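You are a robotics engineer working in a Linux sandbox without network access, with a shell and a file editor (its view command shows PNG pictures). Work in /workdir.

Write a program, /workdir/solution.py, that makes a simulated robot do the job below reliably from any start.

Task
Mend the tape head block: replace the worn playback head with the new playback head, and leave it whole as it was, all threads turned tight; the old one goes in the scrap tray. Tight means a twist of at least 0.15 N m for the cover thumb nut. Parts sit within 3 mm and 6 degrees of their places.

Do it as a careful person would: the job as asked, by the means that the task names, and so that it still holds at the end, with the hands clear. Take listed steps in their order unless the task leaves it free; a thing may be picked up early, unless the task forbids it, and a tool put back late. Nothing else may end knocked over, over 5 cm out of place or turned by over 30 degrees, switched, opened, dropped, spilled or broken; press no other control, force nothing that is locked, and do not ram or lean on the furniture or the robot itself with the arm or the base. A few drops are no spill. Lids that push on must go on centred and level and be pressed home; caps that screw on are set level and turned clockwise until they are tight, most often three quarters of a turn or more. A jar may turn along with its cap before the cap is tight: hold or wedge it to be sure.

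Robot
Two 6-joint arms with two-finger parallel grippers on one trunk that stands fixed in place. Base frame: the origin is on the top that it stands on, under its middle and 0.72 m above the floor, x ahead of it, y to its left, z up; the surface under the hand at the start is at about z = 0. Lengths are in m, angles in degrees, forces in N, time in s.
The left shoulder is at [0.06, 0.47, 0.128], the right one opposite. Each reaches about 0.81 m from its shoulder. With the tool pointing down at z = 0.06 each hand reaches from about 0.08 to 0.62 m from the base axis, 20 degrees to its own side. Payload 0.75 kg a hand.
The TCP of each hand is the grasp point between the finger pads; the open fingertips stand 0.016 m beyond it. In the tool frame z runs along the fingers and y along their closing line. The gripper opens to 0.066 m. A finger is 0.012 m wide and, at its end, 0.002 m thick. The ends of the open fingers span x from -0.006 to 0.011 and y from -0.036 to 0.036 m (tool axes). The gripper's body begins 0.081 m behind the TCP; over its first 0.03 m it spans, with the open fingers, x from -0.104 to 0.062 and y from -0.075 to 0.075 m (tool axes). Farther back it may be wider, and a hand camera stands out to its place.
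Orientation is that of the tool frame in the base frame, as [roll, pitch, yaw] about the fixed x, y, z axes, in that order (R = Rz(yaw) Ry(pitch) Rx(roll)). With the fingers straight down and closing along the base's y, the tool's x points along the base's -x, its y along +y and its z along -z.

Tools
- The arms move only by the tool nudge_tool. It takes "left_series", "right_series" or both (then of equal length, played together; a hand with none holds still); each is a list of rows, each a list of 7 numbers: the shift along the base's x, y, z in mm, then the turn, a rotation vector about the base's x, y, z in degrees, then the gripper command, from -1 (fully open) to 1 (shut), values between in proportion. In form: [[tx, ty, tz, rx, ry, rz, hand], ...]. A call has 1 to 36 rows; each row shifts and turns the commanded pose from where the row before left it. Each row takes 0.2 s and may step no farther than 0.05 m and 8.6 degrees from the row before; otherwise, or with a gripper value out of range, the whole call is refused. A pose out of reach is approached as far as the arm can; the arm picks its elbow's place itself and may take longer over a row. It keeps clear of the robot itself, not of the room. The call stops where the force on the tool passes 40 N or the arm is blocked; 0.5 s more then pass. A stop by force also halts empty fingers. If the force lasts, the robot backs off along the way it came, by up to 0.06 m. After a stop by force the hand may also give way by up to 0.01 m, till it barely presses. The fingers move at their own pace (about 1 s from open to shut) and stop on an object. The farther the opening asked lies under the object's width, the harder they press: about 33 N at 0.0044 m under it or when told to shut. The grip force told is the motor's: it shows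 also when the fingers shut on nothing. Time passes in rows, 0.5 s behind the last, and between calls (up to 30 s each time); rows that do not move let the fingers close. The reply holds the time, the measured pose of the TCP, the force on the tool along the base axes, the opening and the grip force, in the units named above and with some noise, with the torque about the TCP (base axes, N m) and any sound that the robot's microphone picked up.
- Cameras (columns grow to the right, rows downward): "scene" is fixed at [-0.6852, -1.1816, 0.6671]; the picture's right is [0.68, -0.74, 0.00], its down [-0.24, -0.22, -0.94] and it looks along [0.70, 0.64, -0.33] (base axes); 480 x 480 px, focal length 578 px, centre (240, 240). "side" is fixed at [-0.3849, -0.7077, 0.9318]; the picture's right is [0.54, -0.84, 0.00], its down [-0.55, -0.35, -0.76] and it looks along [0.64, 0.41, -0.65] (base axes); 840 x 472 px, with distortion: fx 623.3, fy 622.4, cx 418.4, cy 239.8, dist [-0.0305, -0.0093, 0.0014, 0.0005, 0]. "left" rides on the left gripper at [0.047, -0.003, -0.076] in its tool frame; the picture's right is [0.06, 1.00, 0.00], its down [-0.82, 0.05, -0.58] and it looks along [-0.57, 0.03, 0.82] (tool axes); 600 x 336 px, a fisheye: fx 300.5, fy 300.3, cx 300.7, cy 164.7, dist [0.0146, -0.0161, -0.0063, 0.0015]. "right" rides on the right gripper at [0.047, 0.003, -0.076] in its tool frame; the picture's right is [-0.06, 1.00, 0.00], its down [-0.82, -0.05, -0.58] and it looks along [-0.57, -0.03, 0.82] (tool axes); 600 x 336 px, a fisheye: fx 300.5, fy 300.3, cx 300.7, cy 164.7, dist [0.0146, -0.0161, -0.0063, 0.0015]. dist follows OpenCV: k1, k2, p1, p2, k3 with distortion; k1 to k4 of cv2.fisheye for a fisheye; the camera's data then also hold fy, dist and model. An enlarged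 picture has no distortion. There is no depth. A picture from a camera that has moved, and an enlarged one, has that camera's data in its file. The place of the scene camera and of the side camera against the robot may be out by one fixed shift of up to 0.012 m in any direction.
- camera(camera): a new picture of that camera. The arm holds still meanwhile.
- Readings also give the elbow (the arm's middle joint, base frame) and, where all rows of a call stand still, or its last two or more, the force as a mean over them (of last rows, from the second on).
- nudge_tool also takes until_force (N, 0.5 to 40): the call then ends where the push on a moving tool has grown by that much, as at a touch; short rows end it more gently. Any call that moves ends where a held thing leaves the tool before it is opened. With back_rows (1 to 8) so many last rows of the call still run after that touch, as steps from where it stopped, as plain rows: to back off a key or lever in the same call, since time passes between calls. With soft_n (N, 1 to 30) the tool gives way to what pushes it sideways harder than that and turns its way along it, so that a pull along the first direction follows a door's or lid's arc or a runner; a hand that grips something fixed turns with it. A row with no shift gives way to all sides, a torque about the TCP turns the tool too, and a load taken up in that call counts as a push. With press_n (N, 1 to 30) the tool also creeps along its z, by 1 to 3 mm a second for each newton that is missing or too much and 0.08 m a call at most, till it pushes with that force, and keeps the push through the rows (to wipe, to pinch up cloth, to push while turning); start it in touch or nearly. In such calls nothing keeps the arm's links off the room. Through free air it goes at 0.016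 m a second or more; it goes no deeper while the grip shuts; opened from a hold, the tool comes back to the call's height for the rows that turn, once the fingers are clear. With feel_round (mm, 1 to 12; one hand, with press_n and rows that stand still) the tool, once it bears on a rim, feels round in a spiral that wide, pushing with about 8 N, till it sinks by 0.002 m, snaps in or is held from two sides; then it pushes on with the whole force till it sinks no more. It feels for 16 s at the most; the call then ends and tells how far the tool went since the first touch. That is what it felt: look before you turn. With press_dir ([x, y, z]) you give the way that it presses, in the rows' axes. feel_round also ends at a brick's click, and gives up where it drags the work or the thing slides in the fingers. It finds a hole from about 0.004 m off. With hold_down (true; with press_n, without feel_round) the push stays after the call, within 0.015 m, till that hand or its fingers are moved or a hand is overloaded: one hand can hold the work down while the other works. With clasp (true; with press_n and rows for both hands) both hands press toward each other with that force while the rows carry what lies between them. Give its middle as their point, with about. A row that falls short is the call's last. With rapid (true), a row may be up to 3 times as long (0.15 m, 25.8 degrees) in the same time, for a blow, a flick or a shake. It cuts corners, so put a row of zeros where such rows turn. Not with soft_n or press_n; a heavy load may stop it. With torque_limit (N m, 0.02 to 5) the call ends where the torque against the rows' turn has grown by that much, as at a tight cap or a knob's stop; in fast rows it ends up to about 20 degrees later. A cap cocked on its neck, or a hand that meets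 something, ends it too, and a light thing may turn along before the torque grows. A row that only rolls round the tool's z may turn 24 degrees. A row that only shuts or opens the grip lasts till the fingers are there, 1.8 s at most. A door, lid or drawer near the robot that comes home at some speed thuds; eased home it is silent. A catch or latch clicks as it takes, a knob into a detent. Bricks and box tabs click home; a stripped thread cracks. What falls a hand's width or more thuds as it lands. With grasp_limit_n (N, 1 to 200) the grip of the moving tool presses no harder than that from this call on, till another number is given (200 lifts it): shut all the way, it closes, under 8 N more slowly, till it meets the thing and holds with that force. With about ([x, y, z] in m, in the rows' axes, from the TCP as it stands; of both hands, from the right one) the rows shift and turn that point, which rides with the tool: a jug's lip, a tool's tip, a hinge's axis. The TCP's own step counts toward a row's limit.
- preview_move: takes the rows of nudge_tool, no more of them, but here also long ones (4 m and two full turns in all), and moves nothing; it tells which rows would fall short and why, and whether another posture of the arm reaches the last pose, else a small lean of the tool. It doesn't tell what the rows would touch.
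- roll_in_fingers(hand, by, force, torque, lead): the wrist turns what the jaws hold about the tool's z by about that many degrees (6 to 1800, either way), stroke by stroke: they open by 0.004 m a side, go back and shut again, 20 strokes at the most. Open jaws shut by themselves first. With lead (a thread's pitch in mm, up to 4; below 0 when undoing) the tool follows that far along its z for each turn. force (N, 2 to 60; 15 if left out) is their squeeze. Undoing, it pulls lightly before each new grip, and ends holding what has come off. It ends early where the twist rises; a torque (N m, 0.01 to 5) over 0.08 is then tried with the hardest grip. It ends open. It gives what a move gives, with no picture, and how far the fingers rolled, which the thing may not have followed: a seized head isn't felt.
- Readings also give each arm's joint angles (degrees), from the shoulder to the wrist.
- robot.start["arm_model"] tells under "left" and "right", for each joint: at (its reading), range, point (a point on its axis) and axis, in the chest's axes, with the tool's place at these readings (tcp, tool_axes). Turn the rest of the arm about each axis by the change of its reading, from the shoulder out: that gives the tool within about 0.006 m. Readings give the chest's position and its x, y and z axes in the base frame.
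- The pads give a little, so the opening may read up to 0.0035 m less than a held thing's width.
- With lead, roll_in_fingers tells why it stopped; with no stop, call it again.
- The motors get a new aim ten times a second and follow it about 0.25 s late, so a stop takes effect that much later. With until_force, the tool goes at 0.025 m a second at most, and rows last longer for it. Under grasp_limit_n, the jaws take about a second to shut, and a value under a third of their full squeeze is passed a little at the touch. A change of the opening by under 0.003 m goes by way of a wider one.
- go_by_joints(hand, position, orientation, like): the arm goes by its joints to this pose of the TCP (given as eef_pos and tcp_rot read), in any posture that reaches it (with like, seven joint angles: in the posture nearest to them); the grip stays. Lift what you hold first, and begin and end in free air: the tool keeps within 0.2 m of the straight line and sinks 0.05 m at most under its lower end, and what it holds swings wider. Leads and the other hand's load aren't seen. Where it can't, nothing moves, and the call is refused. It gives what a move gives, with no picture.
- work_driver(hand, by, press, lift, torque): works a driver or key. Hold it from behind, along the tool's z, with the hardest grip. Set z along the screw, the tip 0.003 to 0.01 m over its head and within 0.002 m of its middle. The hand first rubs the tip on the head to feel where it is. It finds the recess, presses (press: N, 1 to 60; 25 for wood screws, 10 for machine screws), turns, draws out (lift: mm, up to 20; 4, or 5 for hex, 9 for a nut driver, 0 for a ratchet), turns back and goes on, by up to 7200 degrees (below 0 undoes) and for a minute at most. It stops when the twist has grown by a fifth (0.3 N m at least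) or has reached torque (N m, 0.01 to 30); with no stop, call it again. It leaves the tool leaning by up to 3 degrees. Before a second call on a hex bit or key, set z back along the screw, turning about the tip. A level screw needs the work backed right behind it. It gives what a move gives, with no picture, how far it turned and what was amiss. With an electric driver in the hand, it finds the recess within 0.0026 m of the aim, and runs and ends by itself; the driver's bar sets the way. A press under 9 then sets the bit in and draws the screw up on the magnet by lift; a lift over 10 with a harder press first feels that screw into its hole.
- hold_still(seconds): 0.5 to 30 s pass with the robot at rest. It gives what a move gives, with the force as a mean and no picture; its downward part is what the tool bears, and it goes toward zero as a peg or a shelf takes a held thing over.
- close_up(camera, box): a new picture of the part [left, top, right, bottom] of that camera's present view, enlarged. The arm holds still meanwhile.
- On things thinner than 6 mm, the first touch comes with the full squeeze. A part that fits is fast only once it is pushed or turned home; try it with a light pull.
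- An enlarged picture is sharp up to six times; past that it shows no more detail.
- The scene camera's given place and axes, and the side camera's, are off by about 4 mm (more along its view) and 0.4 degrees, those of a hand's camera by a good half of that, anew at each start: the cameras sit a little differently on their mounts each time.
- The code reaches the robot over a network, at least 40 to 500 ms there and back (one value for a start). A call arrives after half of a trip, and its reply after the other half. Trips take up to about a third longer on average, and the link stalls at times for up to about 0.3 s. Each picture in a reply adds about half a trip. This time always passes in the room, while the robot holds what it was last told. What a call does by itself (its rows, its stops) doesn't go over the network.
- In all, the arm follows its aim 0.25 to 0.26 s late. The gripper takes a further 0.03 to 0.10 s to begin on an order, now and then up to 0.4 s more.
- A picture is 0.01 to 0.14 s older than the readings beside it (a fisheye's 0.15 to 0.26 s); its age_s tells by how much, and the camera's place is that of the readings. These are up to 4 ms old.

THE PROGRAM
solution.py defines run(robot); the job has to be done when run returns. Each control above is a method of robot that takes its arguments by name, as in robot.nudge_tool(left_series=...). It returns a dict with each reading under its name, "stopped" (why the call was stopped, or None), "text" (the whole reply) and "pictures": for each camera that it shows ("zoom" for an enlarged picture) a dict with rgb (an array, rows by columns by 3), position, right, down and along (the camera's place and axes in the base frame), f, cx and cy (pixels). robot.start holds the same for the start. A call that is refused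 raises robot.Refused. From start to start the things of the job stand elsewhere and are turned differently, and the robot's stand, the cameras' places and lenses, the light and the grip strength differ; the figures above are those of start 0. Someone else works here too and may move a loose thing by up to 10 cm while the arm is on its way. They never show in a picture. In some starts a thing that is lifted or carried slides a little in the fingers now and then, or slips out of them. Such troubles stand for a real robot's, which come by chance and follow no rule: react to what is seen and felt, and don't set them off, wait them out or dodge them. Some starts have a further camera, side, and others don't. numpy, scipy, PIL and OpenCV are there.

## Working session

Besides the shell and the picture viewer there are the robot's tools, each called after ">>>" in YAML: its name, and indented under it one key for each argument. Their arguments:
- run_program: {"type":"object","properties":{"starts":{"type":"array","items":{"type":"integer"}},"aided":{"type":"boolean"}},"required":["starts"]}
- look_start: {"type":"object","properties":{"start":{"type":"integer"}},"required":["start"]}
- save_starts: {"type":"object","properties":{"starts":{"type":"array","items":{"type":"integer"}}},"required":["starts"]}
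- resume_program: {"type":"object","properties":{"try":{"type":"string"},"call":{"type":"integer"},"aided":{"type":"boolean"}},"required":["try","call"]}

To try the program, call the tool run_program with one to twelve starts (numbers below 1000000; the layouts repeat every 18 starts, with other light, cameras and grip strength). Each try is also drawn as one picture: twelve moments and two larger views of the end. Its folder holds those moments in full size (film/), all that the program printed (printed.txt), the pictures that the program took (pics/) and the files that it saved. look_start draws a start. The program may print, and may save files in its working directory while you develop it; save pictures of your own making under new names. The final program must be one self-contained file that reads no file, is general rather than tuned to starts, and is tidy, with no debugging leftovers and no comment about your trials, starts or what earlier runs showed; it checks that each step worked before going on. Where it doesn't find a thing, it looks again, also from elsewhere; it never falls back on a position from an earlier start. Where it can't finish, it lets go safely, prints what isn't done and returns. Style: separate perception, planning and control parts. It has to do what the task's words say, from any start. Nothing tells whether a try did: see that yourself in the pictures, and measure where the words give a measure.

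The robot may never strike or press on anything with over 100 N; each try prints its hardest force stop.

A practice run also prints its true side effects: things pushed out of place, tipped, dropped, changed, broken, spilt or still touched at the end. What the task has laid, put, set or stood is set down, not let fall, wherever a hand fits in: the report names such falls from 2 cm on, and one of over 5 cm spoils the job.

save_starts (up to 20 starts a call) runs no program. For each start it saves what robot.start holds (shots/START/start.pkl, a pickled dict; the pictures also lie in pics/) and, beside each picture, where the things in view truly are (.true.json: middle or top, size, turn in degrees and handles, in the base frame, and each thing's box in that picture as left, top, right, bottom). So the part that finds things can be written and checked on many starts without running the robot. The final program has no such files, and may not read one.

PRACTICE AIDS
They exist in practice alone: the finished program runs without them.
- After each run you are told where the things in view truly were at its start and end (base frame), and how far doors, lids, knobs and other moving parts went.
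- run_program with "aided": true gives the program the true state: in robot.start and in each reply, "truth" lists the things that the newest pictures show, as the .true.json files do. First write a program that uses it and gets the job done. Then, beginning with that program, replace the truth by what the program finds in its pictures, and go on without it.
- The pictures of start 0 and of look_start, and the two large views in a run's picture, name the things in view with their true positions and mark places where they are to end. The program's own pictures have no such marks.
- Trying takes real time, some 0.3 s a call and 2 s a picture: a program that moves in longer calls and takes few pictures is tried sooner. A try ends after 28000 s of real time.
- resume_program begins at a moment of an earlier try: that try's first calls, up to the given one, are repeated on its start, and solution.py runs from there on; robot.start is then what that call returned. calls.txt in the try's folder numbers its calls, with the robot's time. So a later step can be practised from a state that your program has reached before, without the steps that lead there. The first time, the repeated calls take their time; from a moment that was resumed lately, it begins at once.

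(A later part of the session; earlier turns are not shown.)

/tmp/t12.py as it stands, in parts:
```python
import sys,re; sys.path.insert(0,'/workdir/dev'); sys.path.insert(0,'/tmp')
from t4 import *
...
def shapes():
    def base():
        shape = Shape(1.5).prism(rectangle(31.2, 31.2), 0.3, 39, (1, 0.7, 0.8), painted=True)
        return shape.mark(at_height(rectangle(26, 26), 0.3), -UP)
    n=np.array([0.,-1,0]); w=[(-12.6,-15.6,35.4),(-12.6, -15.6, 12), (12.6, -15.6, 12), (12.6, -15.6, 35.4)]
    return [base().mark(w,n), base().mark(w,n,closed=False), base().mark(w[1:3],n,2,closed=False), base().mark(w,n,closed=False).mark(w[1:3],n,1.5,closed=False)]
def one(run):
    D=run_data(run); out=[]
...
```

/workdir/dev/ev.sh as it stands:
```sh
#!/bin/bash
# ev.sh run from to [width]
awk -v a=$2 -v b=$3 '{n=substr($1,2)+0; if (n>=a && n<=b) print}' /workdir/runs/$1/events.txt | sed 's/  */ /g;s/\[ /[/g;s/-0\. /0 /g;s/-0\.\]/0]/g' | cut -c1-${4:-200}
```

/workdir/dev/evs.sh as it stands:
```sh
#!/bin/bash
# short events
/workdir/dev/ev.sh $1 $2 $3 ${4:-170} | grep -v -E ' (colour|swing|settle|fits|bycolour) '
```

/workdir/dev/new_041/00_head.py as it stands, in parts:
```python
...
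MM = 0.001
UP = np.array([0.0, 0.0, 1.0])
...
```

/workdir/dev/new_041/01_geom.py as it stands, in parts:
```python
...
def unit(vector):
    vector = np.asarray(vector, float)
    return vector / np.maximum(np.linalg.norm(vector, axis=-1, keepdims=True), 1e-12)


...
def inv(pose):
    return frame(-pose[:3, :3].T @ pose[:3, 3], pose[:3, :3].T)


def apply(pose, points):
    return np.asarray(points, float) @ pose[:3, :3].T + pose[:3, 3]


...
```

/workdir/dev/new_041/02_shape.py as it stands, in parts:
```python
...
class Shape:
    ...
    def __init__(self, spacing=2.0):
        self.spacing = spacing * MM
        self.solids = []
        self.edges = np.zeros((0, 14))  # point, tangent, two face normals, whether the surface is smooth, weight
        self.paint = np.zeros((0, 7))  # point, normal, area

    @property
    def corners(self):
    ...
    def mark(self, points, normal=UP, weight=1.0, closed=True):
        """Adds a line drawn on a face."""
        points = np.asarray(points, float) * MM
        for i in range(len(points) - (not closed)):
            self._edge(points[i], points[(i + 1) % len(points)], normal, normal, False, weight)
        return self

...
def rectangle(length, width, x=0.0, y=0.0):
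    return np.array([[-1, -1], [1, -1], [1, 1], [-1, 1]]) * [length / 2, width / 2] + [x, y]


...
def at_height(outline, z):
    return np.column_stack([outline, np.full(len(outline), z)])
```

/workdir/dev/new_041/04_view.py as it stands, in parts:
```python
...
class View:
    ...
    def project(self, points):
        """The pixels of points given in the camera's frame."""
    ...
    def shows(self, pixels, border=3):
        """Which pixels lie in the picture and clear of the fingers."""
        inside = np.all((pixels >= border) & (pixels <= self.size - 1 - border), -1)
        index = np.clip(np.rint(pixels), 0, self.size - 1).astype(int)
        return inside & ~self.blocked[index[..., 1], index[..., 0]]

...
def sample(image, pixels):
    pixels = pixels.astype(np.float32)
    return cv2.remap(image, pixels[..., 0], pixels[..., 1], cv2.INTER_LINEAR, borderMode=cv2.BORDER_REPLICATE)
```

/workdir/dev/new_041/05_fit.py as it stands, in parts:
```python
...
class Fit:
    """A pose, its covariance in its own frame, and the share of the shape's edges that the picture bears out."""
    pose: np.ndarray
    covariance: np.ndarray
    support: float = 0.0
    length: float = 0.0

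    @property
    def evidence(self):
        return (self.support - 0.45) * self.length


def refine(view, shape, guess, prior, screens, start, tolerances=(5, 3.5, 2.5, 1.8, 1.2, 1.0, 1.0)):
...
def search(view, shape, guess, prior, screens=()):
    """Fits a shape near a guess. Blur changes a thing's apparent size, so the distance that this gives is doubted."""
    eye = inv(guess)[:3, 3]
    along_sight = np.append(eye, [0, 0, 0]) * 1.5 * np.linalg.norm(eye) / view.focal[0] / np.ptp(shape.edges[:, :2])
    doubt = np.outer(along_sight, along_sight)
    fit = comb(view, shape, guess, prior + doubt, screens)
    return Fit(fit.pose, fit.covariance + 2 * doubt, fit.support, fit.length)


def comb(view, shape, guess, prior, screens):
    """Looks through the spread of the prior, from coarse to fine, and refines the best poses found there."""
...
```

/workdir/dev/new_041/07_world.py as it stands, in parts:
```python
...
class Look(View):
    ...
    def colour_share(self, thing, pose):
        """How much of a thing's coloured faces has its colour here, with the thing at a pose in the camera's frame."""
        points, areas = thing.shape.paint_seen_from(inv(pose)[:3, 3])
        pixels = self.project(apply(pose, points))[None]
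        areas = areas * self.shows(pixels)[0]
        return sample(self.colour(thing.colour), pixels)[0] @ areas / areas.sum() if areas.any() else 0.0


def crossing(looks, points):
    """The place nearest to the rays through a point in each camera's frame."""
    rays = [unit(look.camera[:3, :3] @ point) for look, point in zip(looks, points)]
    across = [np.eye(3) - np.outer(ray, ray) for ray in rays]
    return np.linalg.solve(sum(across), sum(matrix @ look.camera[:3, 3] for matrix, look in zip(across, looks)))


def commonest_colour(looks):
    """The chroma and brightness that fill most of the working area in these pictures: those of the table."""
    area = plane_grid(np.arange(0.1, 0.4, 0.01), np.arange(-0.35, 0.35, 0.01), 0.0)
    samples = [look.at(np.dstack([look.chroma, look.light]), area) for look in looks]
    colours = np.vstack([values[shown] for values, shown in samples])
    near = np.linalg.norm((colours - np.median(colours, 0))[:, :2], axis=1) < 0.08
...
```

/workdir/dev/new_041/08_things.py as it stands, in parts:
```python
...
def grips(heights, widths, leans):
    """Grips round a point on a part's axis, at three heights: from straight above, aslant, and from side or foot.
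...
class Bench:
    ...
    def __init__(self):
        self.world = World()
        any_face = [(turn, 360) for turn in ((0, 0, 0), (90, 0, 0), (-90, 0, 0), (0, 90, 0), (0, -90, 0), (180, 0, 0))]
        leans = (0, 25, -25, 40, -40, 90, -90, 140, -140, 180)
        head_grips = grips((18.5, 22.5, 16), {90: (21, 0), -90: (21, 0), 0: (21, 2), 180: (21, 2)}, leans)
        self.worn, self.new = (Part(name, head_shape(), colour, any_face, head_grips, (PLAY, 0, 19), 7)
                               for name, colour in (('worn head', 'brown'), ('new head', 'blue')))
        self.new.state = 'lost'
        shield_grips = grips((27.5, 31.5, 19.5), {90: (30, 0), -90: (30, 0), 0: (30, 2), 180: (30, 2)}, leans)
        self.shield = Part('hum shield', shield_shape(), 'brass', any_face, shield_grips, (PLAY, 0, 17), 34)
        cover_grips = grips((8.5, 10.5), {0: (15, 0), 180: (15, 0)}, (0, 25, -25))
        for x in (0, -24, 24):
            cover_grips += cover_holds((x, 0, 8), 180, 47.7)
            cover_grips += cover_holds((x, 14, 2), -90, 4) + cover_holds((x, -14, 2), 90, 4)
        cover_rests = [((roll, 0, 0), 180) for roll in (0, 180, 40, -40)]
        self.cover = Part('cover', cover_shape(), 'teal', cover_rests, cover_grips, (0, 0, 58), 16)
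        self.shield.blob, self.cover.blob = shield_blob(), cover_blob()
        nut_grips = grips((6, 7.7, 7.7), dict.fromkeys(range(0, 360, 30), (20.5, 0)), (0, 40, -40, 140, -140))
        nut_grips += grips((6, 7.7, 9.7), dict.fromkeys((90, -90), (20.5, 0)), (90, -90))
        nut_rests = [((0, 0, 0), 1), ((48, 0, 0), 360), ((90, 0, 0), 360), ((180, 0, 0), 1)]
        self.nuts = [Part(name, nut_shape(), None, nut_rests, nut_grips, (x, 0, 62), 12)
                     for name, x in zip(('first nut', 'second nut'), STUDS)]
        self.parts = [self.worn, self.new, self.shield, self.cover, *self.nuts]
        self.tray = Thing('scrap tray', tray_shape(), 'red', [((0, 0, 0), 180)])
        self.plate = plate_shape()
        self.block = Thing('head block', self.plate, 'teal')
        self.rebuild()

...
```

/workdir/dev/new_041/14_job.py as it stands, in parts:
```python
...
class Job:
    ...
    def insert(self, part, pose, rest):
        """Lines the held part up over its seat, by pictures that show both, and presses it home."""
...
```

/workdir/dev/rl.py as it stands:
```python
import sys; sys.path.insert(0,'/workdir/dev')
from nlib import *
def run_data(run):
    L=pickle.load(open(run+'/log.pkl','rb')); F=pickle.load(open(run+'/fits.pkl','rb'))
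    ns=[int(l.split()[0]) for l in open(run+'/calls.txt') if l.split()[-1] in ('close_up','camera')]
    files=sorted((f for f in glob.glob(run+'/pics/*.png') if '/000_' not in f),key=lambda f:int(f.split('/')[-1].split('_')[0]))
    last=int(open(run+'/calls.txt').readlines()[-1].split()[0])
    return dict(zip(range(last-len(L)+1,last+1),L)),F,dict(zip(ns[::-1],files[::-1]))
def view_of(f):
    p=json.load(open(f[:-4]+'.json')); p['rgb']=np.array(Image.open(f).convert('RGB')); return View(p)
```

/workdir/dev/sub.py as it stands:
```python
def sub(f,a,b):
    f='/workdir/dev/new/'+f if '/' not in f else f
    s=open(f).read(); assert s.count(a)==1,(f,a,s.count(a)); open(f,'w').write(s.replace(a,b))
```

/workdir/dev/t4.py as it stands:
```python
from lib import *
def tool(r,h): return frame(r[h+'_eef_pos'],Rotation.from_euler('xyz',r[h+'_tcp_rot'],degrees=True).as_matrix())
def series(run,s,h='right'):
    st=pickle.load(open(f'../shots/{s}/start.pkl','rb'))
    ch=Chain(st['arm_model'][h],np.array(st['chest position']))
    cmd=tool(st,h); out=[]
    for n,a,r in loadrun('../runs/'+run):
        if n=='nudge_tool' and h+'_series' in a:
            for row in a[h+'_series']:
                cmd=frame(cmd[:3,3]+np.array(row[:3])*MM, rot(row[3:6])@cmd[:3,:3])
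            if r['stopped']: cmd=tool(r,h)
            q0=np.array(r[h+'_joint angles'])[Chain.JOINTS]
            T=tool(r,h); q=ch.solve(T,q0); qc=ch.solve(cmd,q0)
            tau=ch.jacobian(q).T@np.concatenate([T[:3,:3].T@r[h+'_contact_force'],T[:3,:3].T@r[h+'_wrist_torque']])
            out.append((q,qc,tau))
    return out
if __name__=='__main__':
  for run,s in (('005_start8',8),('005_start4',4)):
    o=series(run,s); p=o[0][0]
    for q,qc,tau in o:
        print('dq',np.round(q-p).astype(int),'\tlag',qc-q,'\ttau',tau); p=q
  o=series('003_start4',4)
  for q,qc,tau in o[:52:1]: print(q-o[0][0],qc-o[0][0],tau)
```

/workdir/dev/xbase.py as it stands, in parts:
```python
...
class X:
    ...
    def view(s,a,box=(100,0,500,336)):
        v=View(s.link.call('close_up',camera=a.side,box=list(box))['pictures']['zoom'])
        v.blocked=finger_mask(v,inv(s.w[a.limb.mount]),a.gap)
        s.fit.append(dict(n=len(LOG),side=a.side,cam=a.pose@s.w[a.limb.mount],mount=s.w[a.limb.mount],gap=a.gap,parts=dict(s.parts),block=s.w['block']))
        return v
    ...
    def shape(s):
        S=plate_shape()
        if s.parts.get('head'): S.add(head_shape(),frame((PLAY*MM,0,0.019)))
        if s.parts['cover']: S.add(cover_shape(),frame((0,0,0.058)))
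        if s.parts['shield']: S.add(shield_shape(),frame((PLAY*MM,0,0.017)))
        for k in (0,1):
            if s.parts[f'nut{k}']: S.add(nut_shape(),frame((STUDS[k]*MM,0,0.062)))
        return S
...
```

```bash
cd /workdir; cat > /tmp/e1.py <<'E'
import sys; sys.path.insert(0,'/workdir/dev')
from sub import sub
sub('02_shape.py',"""        self.paint = np.zeros((0, 7))  # point, normal, area
""","""        self.paint = np.zeros((0, 7))  # point, normal, area
        self.openings = []  # points across a face that is open, and its normal
""")
sub('03_models.py',"""    shape.mark(at_height(rectangle(26, 26), 0.3), -UP)
    window = [(-12.6, -15.6, 12), (12.6, -15.6, 12), (12.6, -15.6, 35.4), (-12.6, -15.6, 35.4)]
    return shape.mark(window, np.array([0.0, -1.0, 0.0]))
""","""    front, across = np.array([0.0, -1.0, 0.0]), np.linspace(-13.5, 13.5, 11)
    shape.openings += [(np.array([(x, -15.6, z + 18) for x in across for z in across]) * MM, front),
                       (np.array([(x, y, 0.3) for x in across for y in across]) * MM, -UP)]
    shape.mark([(-12.6, -15.6, 12), (12.6, -15.6, 12), (12.6, -15.6, 35.4), (-12.6, -15.6, 35.4)], front)
    return shape.mark(at_height(rectangle(26, 26), 0.3), -UP)
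""")
sub('07_world.py','''if areas.any() else 0.0

''','''if areas.any() else 0.0

    def openness(self, shape, pose):
        """What speaks for a shape's openings being on these sides: a closed side mirrors the table, and looks even."""
        evidence = 0.0
        for points, normal in shape.openings:
            pixels = self.project(apply(pose, points))[None]
            facing, upward = normal @ unit(inv(pose)[:3, 3] - points.mean(0)), (self.camera @ pose)[2, :3] @ normal
            if facing > 0.1 and upward < 0.5 and self.shows(pixels).all():
                shades, ramps = np.log(sample(self.light, pixels)[0]), points - points.mean(0)
                roughness = np.std(shades - ramps @ np.linalg.lstsq(ramps, shades, rcond=1e-6)[0])
                evidence += 25 * np.log(np.clip(roughness / 0.21, 0.5, 2))
        return evidence

''')
sub('05_fit.py','''    length: float = 0.0

    @property
    def evidence(self):
        return (self.support - 0.45) * self.length
''','''    length: float = 0.0
    openness: float = 0.0

    @property
    def evidence(self):
        return (self.support - 0.45) * self.length + self.openness
''')
sub('05_fit.py',"fit.support, fit.length)\n\n\ndef comb","fit.support, fit.length, view.openness(shape, fit.pose))\n\n\ndef comb")
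sub('08_things.py',"""        nut_grips += grips((6, 7.7, 9.7), dict.fromkeys((90, -90), (20.5, 0)), (90, -90))
        nut_rests = [((0, 0, 0), 1), ((48, 0, 0), 360), ((90, 0, 0), 360), ((180, 0, 0), 1)]
""","""        nut_grips += grips((6, 7.7, 9.7), dict.fromkeys(range(0, 360, 90), (20.5, 0)), (90, -90))
        nut_rests = [((0, 0, 0), 1), *((turn, 90) for turn in sides), ((48, 0, 0), 360), ((180, 0, 0), 1)]
""")
sub('08_things.py',"""        any_face = [(turn, 360) for turn in ((0, 0, 0), (90, 0, 0), (-90, 0, 0), (0, 90, 0), (0, -90, 0), (180, 0, 0))]
""","""        sides = (90, 0, 0), (-90, 0, 0), (0, 90, 0), (0, -90, 0)
        any_face = [(turn, 360) for turn in ((0, 0, 0), *sides, (180, 0, 0))]
""")
E
cat dev/sub.py; python3 /tmp/e1.py
sed -i 's/^    return \[base().mark(w,n), .*/    return [shield_shape()]/' /tmp/t12.py
sed -i 's/^def fresh(run,n):/def fresh(run,n):\n    Shape.openings=[]/' /tmp/t4.py
time python3 /tmp/t12.py 037 039 040 041 | paste - - -; python3 /tmp/t11.py | head -12
```

```text
def sub(f,a,b):
    f='/workdir/dev/new/'+f if '/' not in f else f
    s=open(f).read(); assert s.count(a)==1,(f,a,s.count(a)); open(f,'w').write(s.replace(a,b))
037_start235 474 [-50 -46 -50]	037_start237 401 [-61 -59 -28]	037_start238 416 [-52 -47 -23]
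037_start239 365 [-45 -24 -47]		037_start243 425 [ 18 -61 -24]
037_start245 536 [-41 -39 -41]		037_start247 378 [-50 -49 -21]
037_start249 519 [-56 -25 -44]	037_start250 510 [-50 -47 -19]	037_start251 340 [-25 -25 -50]
039_start252 356 [-46 -43 -15]	039_start255 374 [-51 -48 -21]	039_start259 1030 [-61 -28 -28]
039_start264 329 [-54 -49 -25]	040_start254 365 [ 4 46 28]	040_start254 371 [-9 42 23]
040_start254 442 [-29 -52 -29]	040_start256 384 [ 2 37 33]	040_start256 390 [-2  2 29]
040_start256 452 [-24 -52 -24]	040_start267 375 [47 34 32]	040_start267 381 [ 12 -39  -9]
040_start267 438 [-22 -48 -22]	040_start277 301 [31  1 54]	040_start277 307 [-26   5  28]
040_start277 377 [-49 -22 -26]	041_start270 464 [-57 -52 -26]	
041_start272 407 [-47 -42 -17]	041_start273 390 [-56 -25 -25]	041_start275 341 [-43 -26 -23]
041_start276 534 [-31 -18 -25]	041_start278 503 [-46 -17 -15]	041_start280 283 [-53 -48 -18]
041_start280 430 [-17  27  14]	041_start281 469 [-23 -51 -89]	041_start282 1062 [-50 -51 -22]
041_start284 308 [-53 -19 -27]	041_start286 556 [-54 -26 -22]	
[('worn head', 'loose'), ('new head', 'seated'), ('hum shield', 'seated'), ('cover', 'seated'), ('first nut', 'loose'), ('second nut', 'lost')]
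take [2.85 2.96 3.14 3.25 3.4  3.67 3.73 3.8  4.22 5.67 6.5  8.68] [('left', array([-0.  , -0.64,  0.77])), ('right', array([0.  , 0.64, 0.77])), ('left', array([-0.32, -0.56,  0.77])), ('left', array([ 0.32, -0.56,  0.77]))]
0 3900 any 3900 with take 0 inf lean z usable [np.float64(-1.0), np.float64(-0.77)]
1 3900 any 3795 with take 0 inf lean z usable [np.float64(-0.77), np.float64(-0.0), np.float64(0.77)]
2 3900 any 3795 with take 1188 6.4297105340312 lean z usable [np.float64(-0.77), np.float64(-0.0), np.float64(0.77)]
3 3900 any 3795 with take 0 inf lean z usable [np.float64(-0.77), np.float64(-0.0), np.float64(0.77)]
0.0033747902072413056
[[-1.   -0.   -0.    0.34]
 [ 0.   -0.   -1.   -0.4 ]
 [ 0.   -1.    0.    0.01]
 [ 0.    0.    0.    1.  ]] False
left [-0.56 -0.32  0.77] [0.66 0.38 0.64] take 37.1 use inf
real	0m50.976s
user	1m33.971s
sys	0m5.895s
```

```bash
cd /workdir; time python3 /tmp/t9.py 'hum shield' 037 039 040 041 | grep -v '^$' | cut -c1-190
```

```text
037_start235 376 hum shield was True  [243. 242.8 16.1] yaw-148 up-0.01 cpu7 | now True [243. 243.  16.] [ 0.01 -1.   -0.01] ['160(0.70)']
037_start235 407 hum shield was True  [239.4 332.8 16.1] yaw105 up-0.01 cpu9 | now True [239. 333.  16.] [-0.01  1.   -0.01] ['147(0.71)']
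037_start235 436 hum shield was True  [228.9 317.7 -0. ] yaw-120 up1.00 cpu8 | now True [229. 317.  -0.] [ 0.01 -0.01  1.  ] ['185(0.78)']
037_start237 363 hum shield was True  [ 154.4 -295.5 -0.1] yaw-60 up1.00 cpu7 | now True [ 154. -296.   -0.] [-0.01  0.    1.  ] ['159(0.81)']
037_start238 314 hum shield was True  [ 259.6 -302.9 16. ] yaw-108 up-0.01 cpu8 | now True [ 259. -264.   16.] [-1.    0.01 -0.02] ['173(0.68)']
037_start238 347 hum shield was True  [ 255.9 -635.9 15.8] yaw66 up0.02 cpu7 | now True [ 256. -636.   16.] [-1.    0.    0.02] ['197(0.82)']
037_start238 373 hum shield was True  [ 265.9 -619.8 -0.1] yaw90 up1.00 cpu9 | now True [ 267. -619.    0.] [-0.01 -0.    1.  ] ['165(0.79)']
037_start239 210 hum shield was True  [ 147.5 -203.7 15.4] yaw-10 up0.01 cpu7 | now True [ 147. -204.   15.] [-1.   -0.    0.01] ['181(0.72)']
037_start239 336 hum shield was True  [ 120.3 -224.7 -0.4] yaw-120 up1.00 cpu8 | now True [ 120. -225.   -0.] [-0.01 -0.    1.  ] ['157(0.74)']
037_start241 260 hum shield was True  [ 348. -189.8 16. ] yaw-54 up1.00 cpu7 | now True [ 348. -190.   16.] [-0.01 -0.    1.  ] ['133(0.75)']
037_start243 231 hum shield was False  | now False   ['-inf(0.34)']
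037_start243 384 hum shield was True  [193.6 352.8 -0.5] yaw150 up1.00 cpu9 | now True [194. 353.  -0.] [-0.  0.  1.] ['164(0.92)']
037_start245 381 hum shield was True  [359.9 -70.1 39. ] yaw117 up-1.00 cpu7 | now True [360. -70.  -0.] [0. 0. 1.] ['132(0.85)']
037_start245 413 hum shield was True  [273.9 226.6 15.7] yaw-127 up0.01 cpu8 | now True [274. 227.  16.] [-1.    0.   -0.02] ['171(0.79)']
037_start245 439 hum shield was True  [237.3 196.7 16. ] yaw156 up-0.00 cpu8 | now True [237. 197.  16.] [-1.   -0.01 -0.  ] ['161(0.68)']
037_start245 471 hum shield was True  [273.6 225.3 15.8] yaw57 up-0.01 cpu8 | now True [273. 226.  16.] [-1.    0.   -0.01] ['177(0.72)']
037_start245 499 hum shield was True  [336.9 -45.3 -0.2] yaw-90 up1.00 cpu8 | now True [336. -42.  -0.] [-0.01 -0.    1.  ] ['187(0.82)']
037_start247 202 hum shield was True  [ 174. -199.9 16. ] yaw-144 up1.00 cpu7 | now True [ 174. -200.   16.] [-0.   -0.01  1.  ] ['161(0.83)']
037_start249 219 hum shield was True  [ 139.4 -257.2 15.8] yaw-151 up0.00 cpu7 | now True [ 139. -257.   16.] [-1.   -0.01 -0.01] ['177(0.75)']
037_start249 267 hum shield was True  [326.7 -58.4 15.7] yaw-59 up-0.00 cpu8 | now True [327. -58.  16.] [-1. -0. -0.] ['195(0.74)']
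037_start249 436 hum shield was True  [371.4 242.7 -0.4] yaw90 up1.00 cpu7 | now True [371. 243.  -0.] [-0.    0.01  1.  ] ['155(0.78)']
037_start249 460 hum shield was True  [336.5 -84.7 -0.2] yaw30 up1.00 cpu7 | now True [336. -84.  -0.] [-0.01 -0.    1.  ] ['161(0.95)']
037_start249 486 hum shield was True  [242. -89.2 15.9] yaw159 up1.00 cpu8 | now True [242. -89.  16.] [0. 0. 1.] ['158(0.90)']
037_start250 262 hum shield was True  [ 338.9 -286.1 16.2] yaw128 up-0.01 cpu7 | now True [ 339. -286.   16.] [-0.01 -1.   -0.01] ['152(0.59)']
037_start250 291 hum shield was True  [ 291.2 -314.9 15.9] yaw-150 up0.01 cpu7 | now True [ 291. -315.   16.] [ 0.01 -1.    0.01] ['170(0.58)']
040_start254 404 hum shield was True  [ 264.4 -440.1 -0.4] yaw-180 up1.00 cpu6 | now True [ 265. -440.   -1.] [ 0. -0.  1.] ['225(0.89)']
040_start256 415 hum shield was True  [ 409.3 -150.4 -0.1] yaw120 up1.00 cpu6 | now True [ 409. -150.   -0.] [0.   0.01 1.  ] ['173(0.75)']
040_start267 406 hum shield was True  [ 336.2 -113.4 -0.2] yaw-30 up1.00 cpu6 | now True [ 336. -113.   -0.] [-0.01 -0.    1.  ] ['173(0.81)']
040_start277 335 hum shield was True  [ 120.3 -222.5 -0.2] yaw-150 up1.00 cpu6 | now True [ 120. -223.   -0.] [-0.    0.01  1.  ] ['166(0.82)']
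041_start270 427 hum shield was True  [ 309.5 -243.6 -0.4] yaw-93 up1.00 cpu7 | now True [ 309. -244.   -0.] [-0.01 -0.    1.  ] ['163(0.76)']
041_start271 242 hum shield was True  [271.6 302.6 -0.1] yaw62 up1.00 cpu6 | now True [271. 303.  -0.] [0.01 0.   1.  ] ['160(0.74)']
041_start272 227 hum shield was True  [339.9 -73.6 15.8] yaw166 up-0.01 cpu7 | now True [340. -74.  16.] [ 1.    0.   -0.01] ['167(0.81)']
041_start272 367 hum shield was True  [ 335.9 -331.9 -0.4] yaw91 up1.00 cpu6 | now True [ 336. -332.   -0.] [-0. -0.  1.] ['154(0.96)']
041_start276 212 hum shield was True  [ 165.9 -225.6 -0.2] yaw-80 up1.00 cpu6 | now True [ 166. -226.   -0.] [-0.01 -0.    1.  ] ['194(0.78)']
041_start276 498 hum shield was True  [ 157. -286.1 -0.2] yaw-62 up1.00 cpu8 | now True [ 157. -286.   -0.] [-0.01  0.    1.  ] ['153(0.87)']
041_start278 467 hum shield was True  [ 260.9 -280.6 -0.3] yaw-57 up1.00 cpu8 | now True [ 261. -281.   -0.] [-0.01 -0.    1.  ] ['143(0.66)']
041_start280 393 hum shield was True  [ 50.2 -219. -0.3] yaw150 up1.00 cpu7 | now True [  50. -219.   -0.] [-0. -0.  1.] ['174(0.79)']
041_start281 217 hum shield was True  [ 285.6 -104.9 38.9] yaw-33 up-1.00 cpu6 | now True [ 286. -105.   39.] [ 0.  0. -1.] ['151(0.68)']
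041_start281 244 hum shield was True  [255. 262.6 15.5] yaw-69 up-0.00 cpu6 | now True [255. 262.  16.] [-1. -0. -0.] ['188(0.67)']
041_start281 427 hum shield was True  [264.2 281.5 -0.1] yaw150 up1.00 cpu8 | now True [264. 282.  -0.] [0.   0.01 1.  ] ['160(0.80)']
041_start282 1019 hum shield was True  [ 66.5 -205.5 0.2] yaw-171 up1.00 cpu7 | now True [  67. -205.    0.] [-0.  0.  1.] ['152(0.87)']
041_start286 253 hum shield was True  [ 142.1 -200. 15.9] yaw-41 up-0.01 cpu6 | now True [ 142. -200.   16.] [ 0.02 -1.   -0.01] ['185(0.63)']
041_start286 282 hum shield was True  [ 67.1 -123.4 15.4] yaw-60 up0.00 cpu7 | now True [  67. -123.   15.] [-0.01 -1.    0.  ] ['198(0.68)']
041_start286 500 hum shield was True  [ 83. -221.8 -0.4] yaw180 up1.00 cpu8 | now True [  83. -222.   -0.] [0. 0. 1.] ['177(0.79)']
041_start286 523 hum shield was True  [ 123.6 -148.4 -0.4] yaw-151 up1.00 cpu8 | now True [ 123. -148.   -0.] [0.01 0.   1.  ] ['171(0.89)']
real	3m28.404s
user	6m36.969s
sys	0m7.843s
```

```bash
cd /workdir; dev/ev.sh 041_start271 391 391 400 | grep -v colour;  dev/ev.sh 041_start271 515 515 400 | grep -v colour; python3 dev/vf.py runs/041_start271 /tmp/a.png 0.66 387: 389: 391: 316: 318: 320: 951: 953: >/dev/null; dev/evs.sh 041_start282 339 900 170 | grep -v 'see ' | awk '$5~/\[/ || /\*\*/' | grep -E ' 16\. \]|True|\*\*' | cut -c1-130 | head -40
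```

```text
#391 t1058 fits 0.54/71 0.54/71 0.60/61 0.56/49 0.41/60 0.47/53 0.47/45 0.40/66 0.43/62 0.54/42 0.29/83 0.37/86 0.46/44 0.46/47 0.51/67 0.45/51 0.25/79 0.46/80 0.27/69 0.42/54 0.62/78 0.37/83 0.31/65 0.34/39 0.32/72 0.43/65 0.34/69 0.34/47 0.44/55 0.42/90 0.25/87 0.32/99 0.52/60 0.35/85 0.33/101 0.53/51 0.21/95 0.45/61 0.53/59 0.20/59 0.44/52 0.55/83 0.25/86 0.29/65 0.68/68 0.26/74 0.42/62 0.35/92
#391 t1058 see new head l True 0.59/72[0.2 0.2 -0.2][0.3 0.7 0.5] [350.4 109.3 28.1] yaw-75 up-0.00
#391 t1058 see new head l True 0.55/51[2.6 -1.9 0.2][0.1 0.1 0. ] [350.4 109.3 28. ] yaw-81 up-0.00
#391 t1058 examine new head [364.3 117.5 16. ] False False cpu16
#515 t1467 fits 0.56/73 0.56/73 0.42/64 0.55/56 0.41/63 0.31/59 0.47/57 0.55/52 0.43/79 0.42/87 0.46/47 0.50/85 0.41/75 0.29/78 0.42/92 0.36/73 0.20/81 0.44/53 0.43/69 0.24/81 0.42/51 0.36/67 0.44/58 0.57/99 0.42/88 0.18/81 0.26/91 0.44/67 0.41/68 0.42/67 0.36/59 0.43/53 0.49/82 0.24/76 0.55/52 0.33/94 0.41/86 0.32/100 0.63/62 0.35/48 0.44/55 0.40/90 0.43/72 0.45/61 0.43/68 0.24/66 0.38/58 0.30/52
#515 t1467 see new head l True 0.49/68[-1.8 0.8 0.8][1.3 -0.3 0.2] 0.52/68[-1.7 1.3 0.8][2.7 -0.3 0.4] [350.7 109.8 28.7] yaw130 up-0.00
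#515 t1467 see new head l True 0.54/54[2.6 0.4 1.3][0 0.1 0.2] [350.7 109.7 28. ] yaw124 up0.00
#515 t1467 examine new head [364.3 117.5 16. ] False False cpu19
#339 t812 ** Could not fit the new head yet: TEST DROP new head row 7 of 8 at [172.8 -130.3 40.1] yaw-138 up1.00.
#484 t1213 ** Could not fit the new head yet: the new head was not found.
#606 t1556 ** Could not fit the new head yet: the new head was not found.
#729 t1917 ** Could not fit the new head yet: the new head was not found.
#857 t2286 ** Could not fit the new head yet: the new head was not found.
```

View /tmp/a.png

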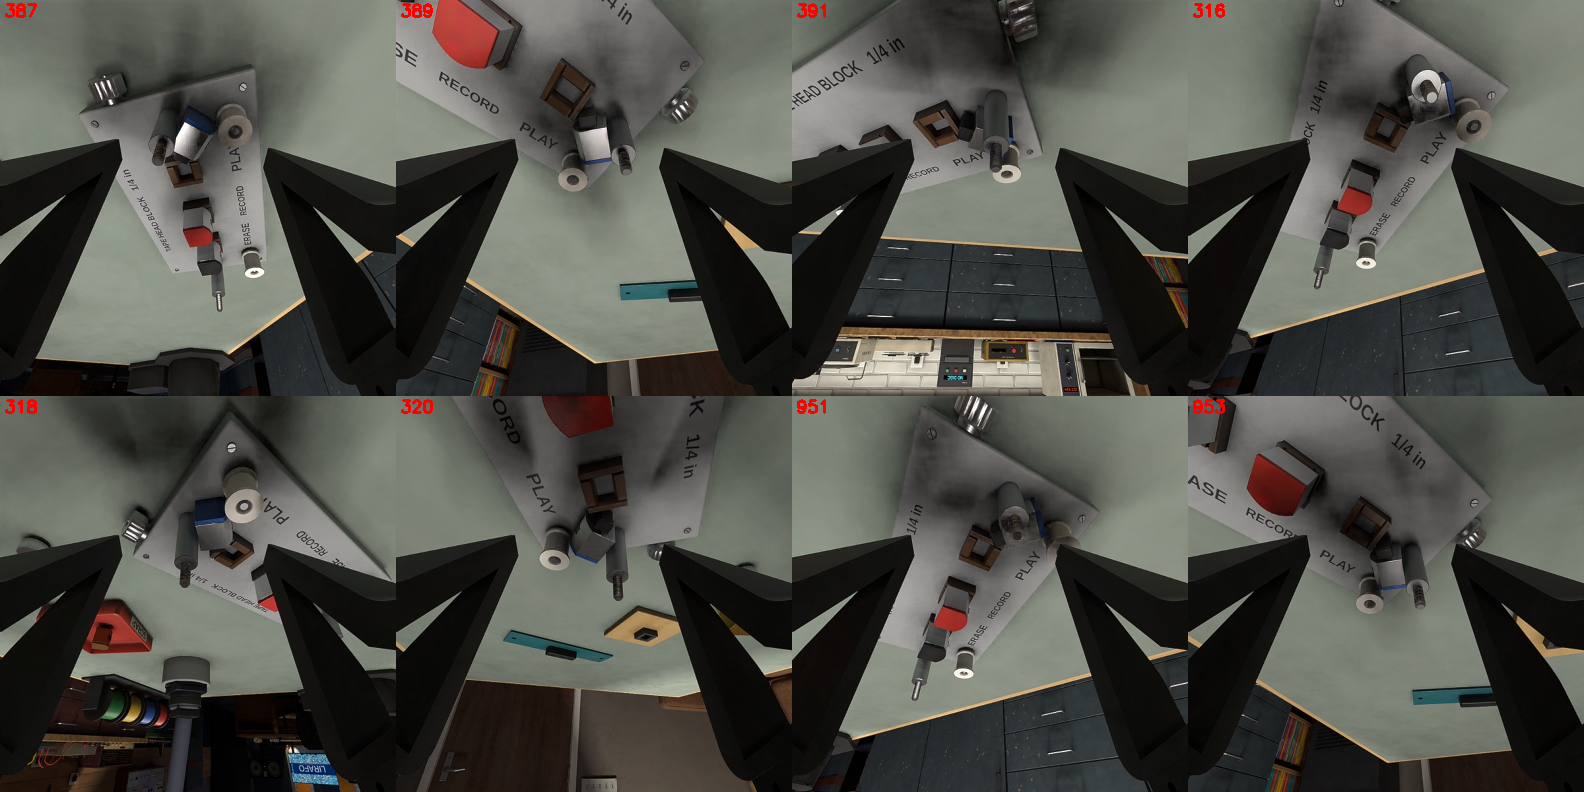

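```bash
cd /workdir; dev/evs.sh 041_start282 339 375 250 | head -20; dev/evs.sh 041_start282 857 960 170 | grep -v 'see ' | head -20; python3 dev/vf.py runs/041_start282 /tmp/a.png 0.66 343: 345: 347: 349: 351: 353: 355: 357: >/dev/null
```

```text
#339 t812 ** Could not fit the new head yet: TEST DROP new head row 7 of 8 at [172.8 -130.3 40.1] yaw-138 up1.00.
#343 t816 see head block r True 0.70/488[-0.2 -0.5 0.3][0 0. -0.1] [209.6 -96.1 -0.1] yaw-138 up1.00
#345 t821 see head block r True 0.70/538[0.5 0.4 -0.4][-0.1 0 0 ] [209.6 -96.3 -0.1] yaw-138 up1.00
#345 t821 seating new head 0.21/63 0.10/78 0.23/72 0.10/73 0.19/60 0.02/71 0.29/66 0.06/77 False
#353 t844 see new head r True 0.46/83[-0.6 -1. -0.6][0.2 0.2 -0.6] 0.45/80[-0.9 -0.9 -0.6][0.6 0.4 -0.8] [180.4 -155.9 27.6] yaw-145 up0.01
#353 t844 see new head r True 0.62/73[1.5 -0.6 0.9][0.3 0.1 0 ] [180.4 -156.1 27.5] yaw-146 up0.01
#353 t844 examine new head [169.8 -166.7 16. ] True [180.4 -156. 26.8] yaw-139 up0.01 cpu6
#353 t844 pushing new head ('right', array([-42.4, -42.4, 0. ])) cpu1
#355 t852 see new head r True 0.60/86[-2.9 0.8 -0.2][-0.1 0 0.2] [180.7 -155.9 26.9] yaw-125 up0.01
#372 t893 examine new head [135.5 -202.8 0. ] False 0.52/80 0.52/80 0.60/79 0.44/80 0.37/80 0.39/86 0.34/84 0.38/66 0.42/66 0.27/67 0.31/70 0.35/80 0.27/74 0.35/65 0.38/74 0.22/79 0.33/88 0.37/69 0.18/77 0.21/72 0.34/79 0.21/64 0.30/86 0.17/79 0.32/8
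#857 t2286 examine new head [640. -56. 0.] False 0.46/40 0.41/40 0.25/49 0.39/50 0.46/40 0.29/51 0.24/49 0.13/47 0.27/45 0.30/46 0.31/37 0.21/45 0.29/52 0.26/40 0.19/44 0
#857 t2286 ** Could not fit the new head yet: the new head was not found.
#868 t2328 examine new head [201.9 -274. 0. ] False 0.38/84 0.38/84 0.32/86 0.34/93 0.29/85 0.43/84 0.32/80 0.31/86 0.37/88 0.32/85 0.37/83 0.46/76 0.42/94 0.38/79 0.33/8
#876 t2359 examine new head [48.2 -260. 0. ] False 0.36/66 0.36/66 0.14/52 0.21/67 0.29/72 0.07/58 0.17/58 0.27/76 0.03/55 0.19/75 0.37/68 0.08/63 0.18/58 0.26/87 0.00/0 
#884 t2388 examine new head [138.6 -201.3 0. ] True [135.8 -199. 31.6] yaw43 up-1.00 cpu13
#884 t2388 plan new head right halt [336. -387.7 10.8] yaw-90 up0.00 grip z [0.6 0. 0.8] q [39. 22. 119. -37. 79. 150.] cpu7.7
#899 t2435 closed new head 0.0208 33.3
#901 t2436 plan new head right halt [336. -492.3 10.8] yaw90 up0.00 grip z [0.6 0 0.8] q [-31. 18. 127. 43. 72. -149.] cpu6.8
#907 t2456 descend 0.0 1.2,-1.7,6.1 4.6,-1.7,3.5 4.7,-2.5,2.8 F [8, 18, 16]
#915 t2473 examine new head [338.9 -481.4 0. ] True [338.8 -498.3 11.3] yaw-138 up-0.02 cpu5
#915 t2473 plan new head right halt [264. -440. 0.] yaw120 up1.00 grip z [0.6 0 -0.8] q [-18. 8. 133. 27. 73. 26.] cpu2.3
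#933 t2505 closed new head 0.0206 33.5
#935 t2507 plan new head right halt [264. -440. 0.] yaw120 up1.00 grip z [0.7 0. -0.8] q [-18. 8. 134. 27. 73. 25.] cpu2.3
#941 t2520 descend 0.0 -1.8,-0.8,5.0 -4.8,1.0,3.5 -4.7,1.9,2.5 F [11, 20, 19]
#949 t2540 examine new head [268.3 -443.6 0. ] True [268. -443.8 -0.5] yaw120 up1.00 cpu5
#949 t2540 plan new head right final [173.9 -128.8 19. ] yaw-138 up1.00 grip z [0. 0. -1.] q [72. 10. 113. 0. 57. -61.] cpu0.2Traceback (most recent call last):
  File "/workdir/dev/vf.py", line 14, in <module>
    f=[file[n]]
       ~~~~^^^
KeyError: 357
```

View /tmp/a.png

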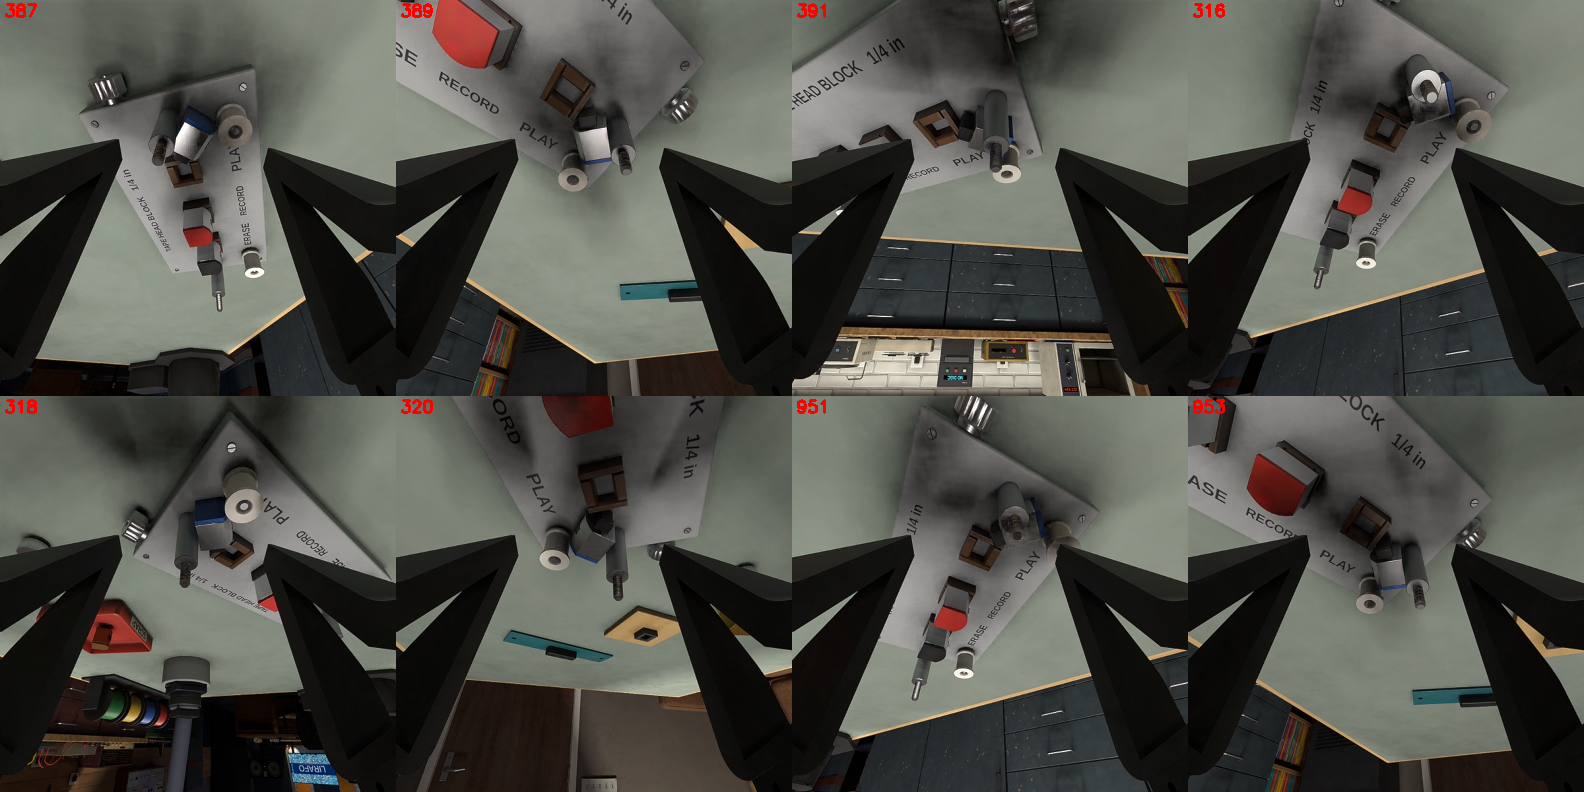

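```bash
cd /workdir; dev/ev.sh 041_start282 372 372 100 | grep colour | awk '{printf "%s ",$4}'; echo; dev/ev.sh 041_start282 884 884 300 | grep colour | awk '{printf "%s ",$4}'; echo;  dev/evs.sh 041_start282 372 857 110 | grep -E 'examine new head \[1[234]' ; python3 dev/vz.py /tmp/a.png 45 3 041_start282:368:0 041_start282:370:0 041_start282:372:0 041_start282:880:0 041_start282:882:0 041_start282:884:0; cat dev/vz.py
```

```text
0.0 0.02 0.0 0.0 0.0 0.0 0.0 0.0 0.0 0.0 0.0 0.0 0.0 0.0 0.0 0.0 0.0 0.0 0.0 0.0 0.0 0.0 0.0 0.0 0.0 0.0 0.0 0.0 0.0 0.0 
0.28 0.0 0.02 0.35 0.0 0.0 0.27 0.0 0.0 0.0 0.0 0.0 0.03 0.0 0.02 0.0 0.0 0.0 0.0 0.0 0.0 0.0 0.0 0.0 0.0 0.0 0.0 0.0 0.0 0.0 0.0 0.0 0.0 0.0 0.0 0.0 0.0 0.0 0.0 
#372 t893 examine new head [135.5 -202.8 0. ] False 0.52/80 0.52/80 0.60/79 0.44/80 0.37/80 0.39/86 0.34/84 0.
#495 t1244 examine new head [135.5 -202.8 0. ] False 0.55/79 0.55/79 0.60/78 0.50/79 0.35/85 0.41/88 0.40/74 0
#507 t1298 examine new head [146.1 -175.5 16. ] False 0.14/44[0. 0.7 0.5][0 -0.4 0.2] False cpu1
#633 t1670 examine new head [138.8 -201.2 0. ] False False cpu17
#740 t1956 examine new head [135.5 -202.8 0. ] False 0.54/78 0.54/78 0.57/80 0.50/80 0.43/62 0.43/67 0.33/78 0
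#756 t2023 examine new head [147.5 -175.6 16. ] False 0.43/73 0.11/29 0.36/66 0.52/54 0.30/87 0.39/65 0.47/52 
# vz.py out.png half scale run:call[:k] ... : crops round a fit, plain and with the fit drawn
import sys; sys.path.insert(0,'/workdir/dev')
from rl import *
out,half,scale=sys.argv[1],int(sys.argv[2]),float(sys.argv[3]); ims=[]; D={}
for a in sys.argv[4:]:
    run,n,*k=a.split(':'); n=int(n); L,F,file=D.setdefault(run,None) or run_data('/workdir/runs/'+run); D[run]=(L,F,file)
    fs=[x for x in F if x[1]==n and len(x[7])]
    if not fs: print("no fit",a); continue
    f=fs[int(k[0])] if k else max(fs,key=lambda x:x[5])
    im=np.pad(np.array(Image.open(file[n]).convert('RGB')),((half,half),(half,half),(0,0))); P=f[7]; c=np.rint(P.mean(0)).astype(int)
    im=cv2.resize(im[c[1]:c[1]+2*half,c[0]:c[0]+2*half],None,fx=scale,fy=scale,interpolation=cv2.INTER_CUBIC)
    im=(255*(im/255)**0.75).astype(np.uint8)
    for p in P:
        q=((p-c+half+0.5)*scale-0.5)*16; cv2.circle(im,(int(q[0]),int(q[1])),9,(255,0,0),-1,cv2.LINE_AA,4)
    cv2.putText(im,f'{run[4:]} {n} {f[5]:.2f}',(4,14),0,0.45,(255,255,0),1); ims.append(im)
tile(ims,out,max(1,1600//ims[0].shape[1]))
```

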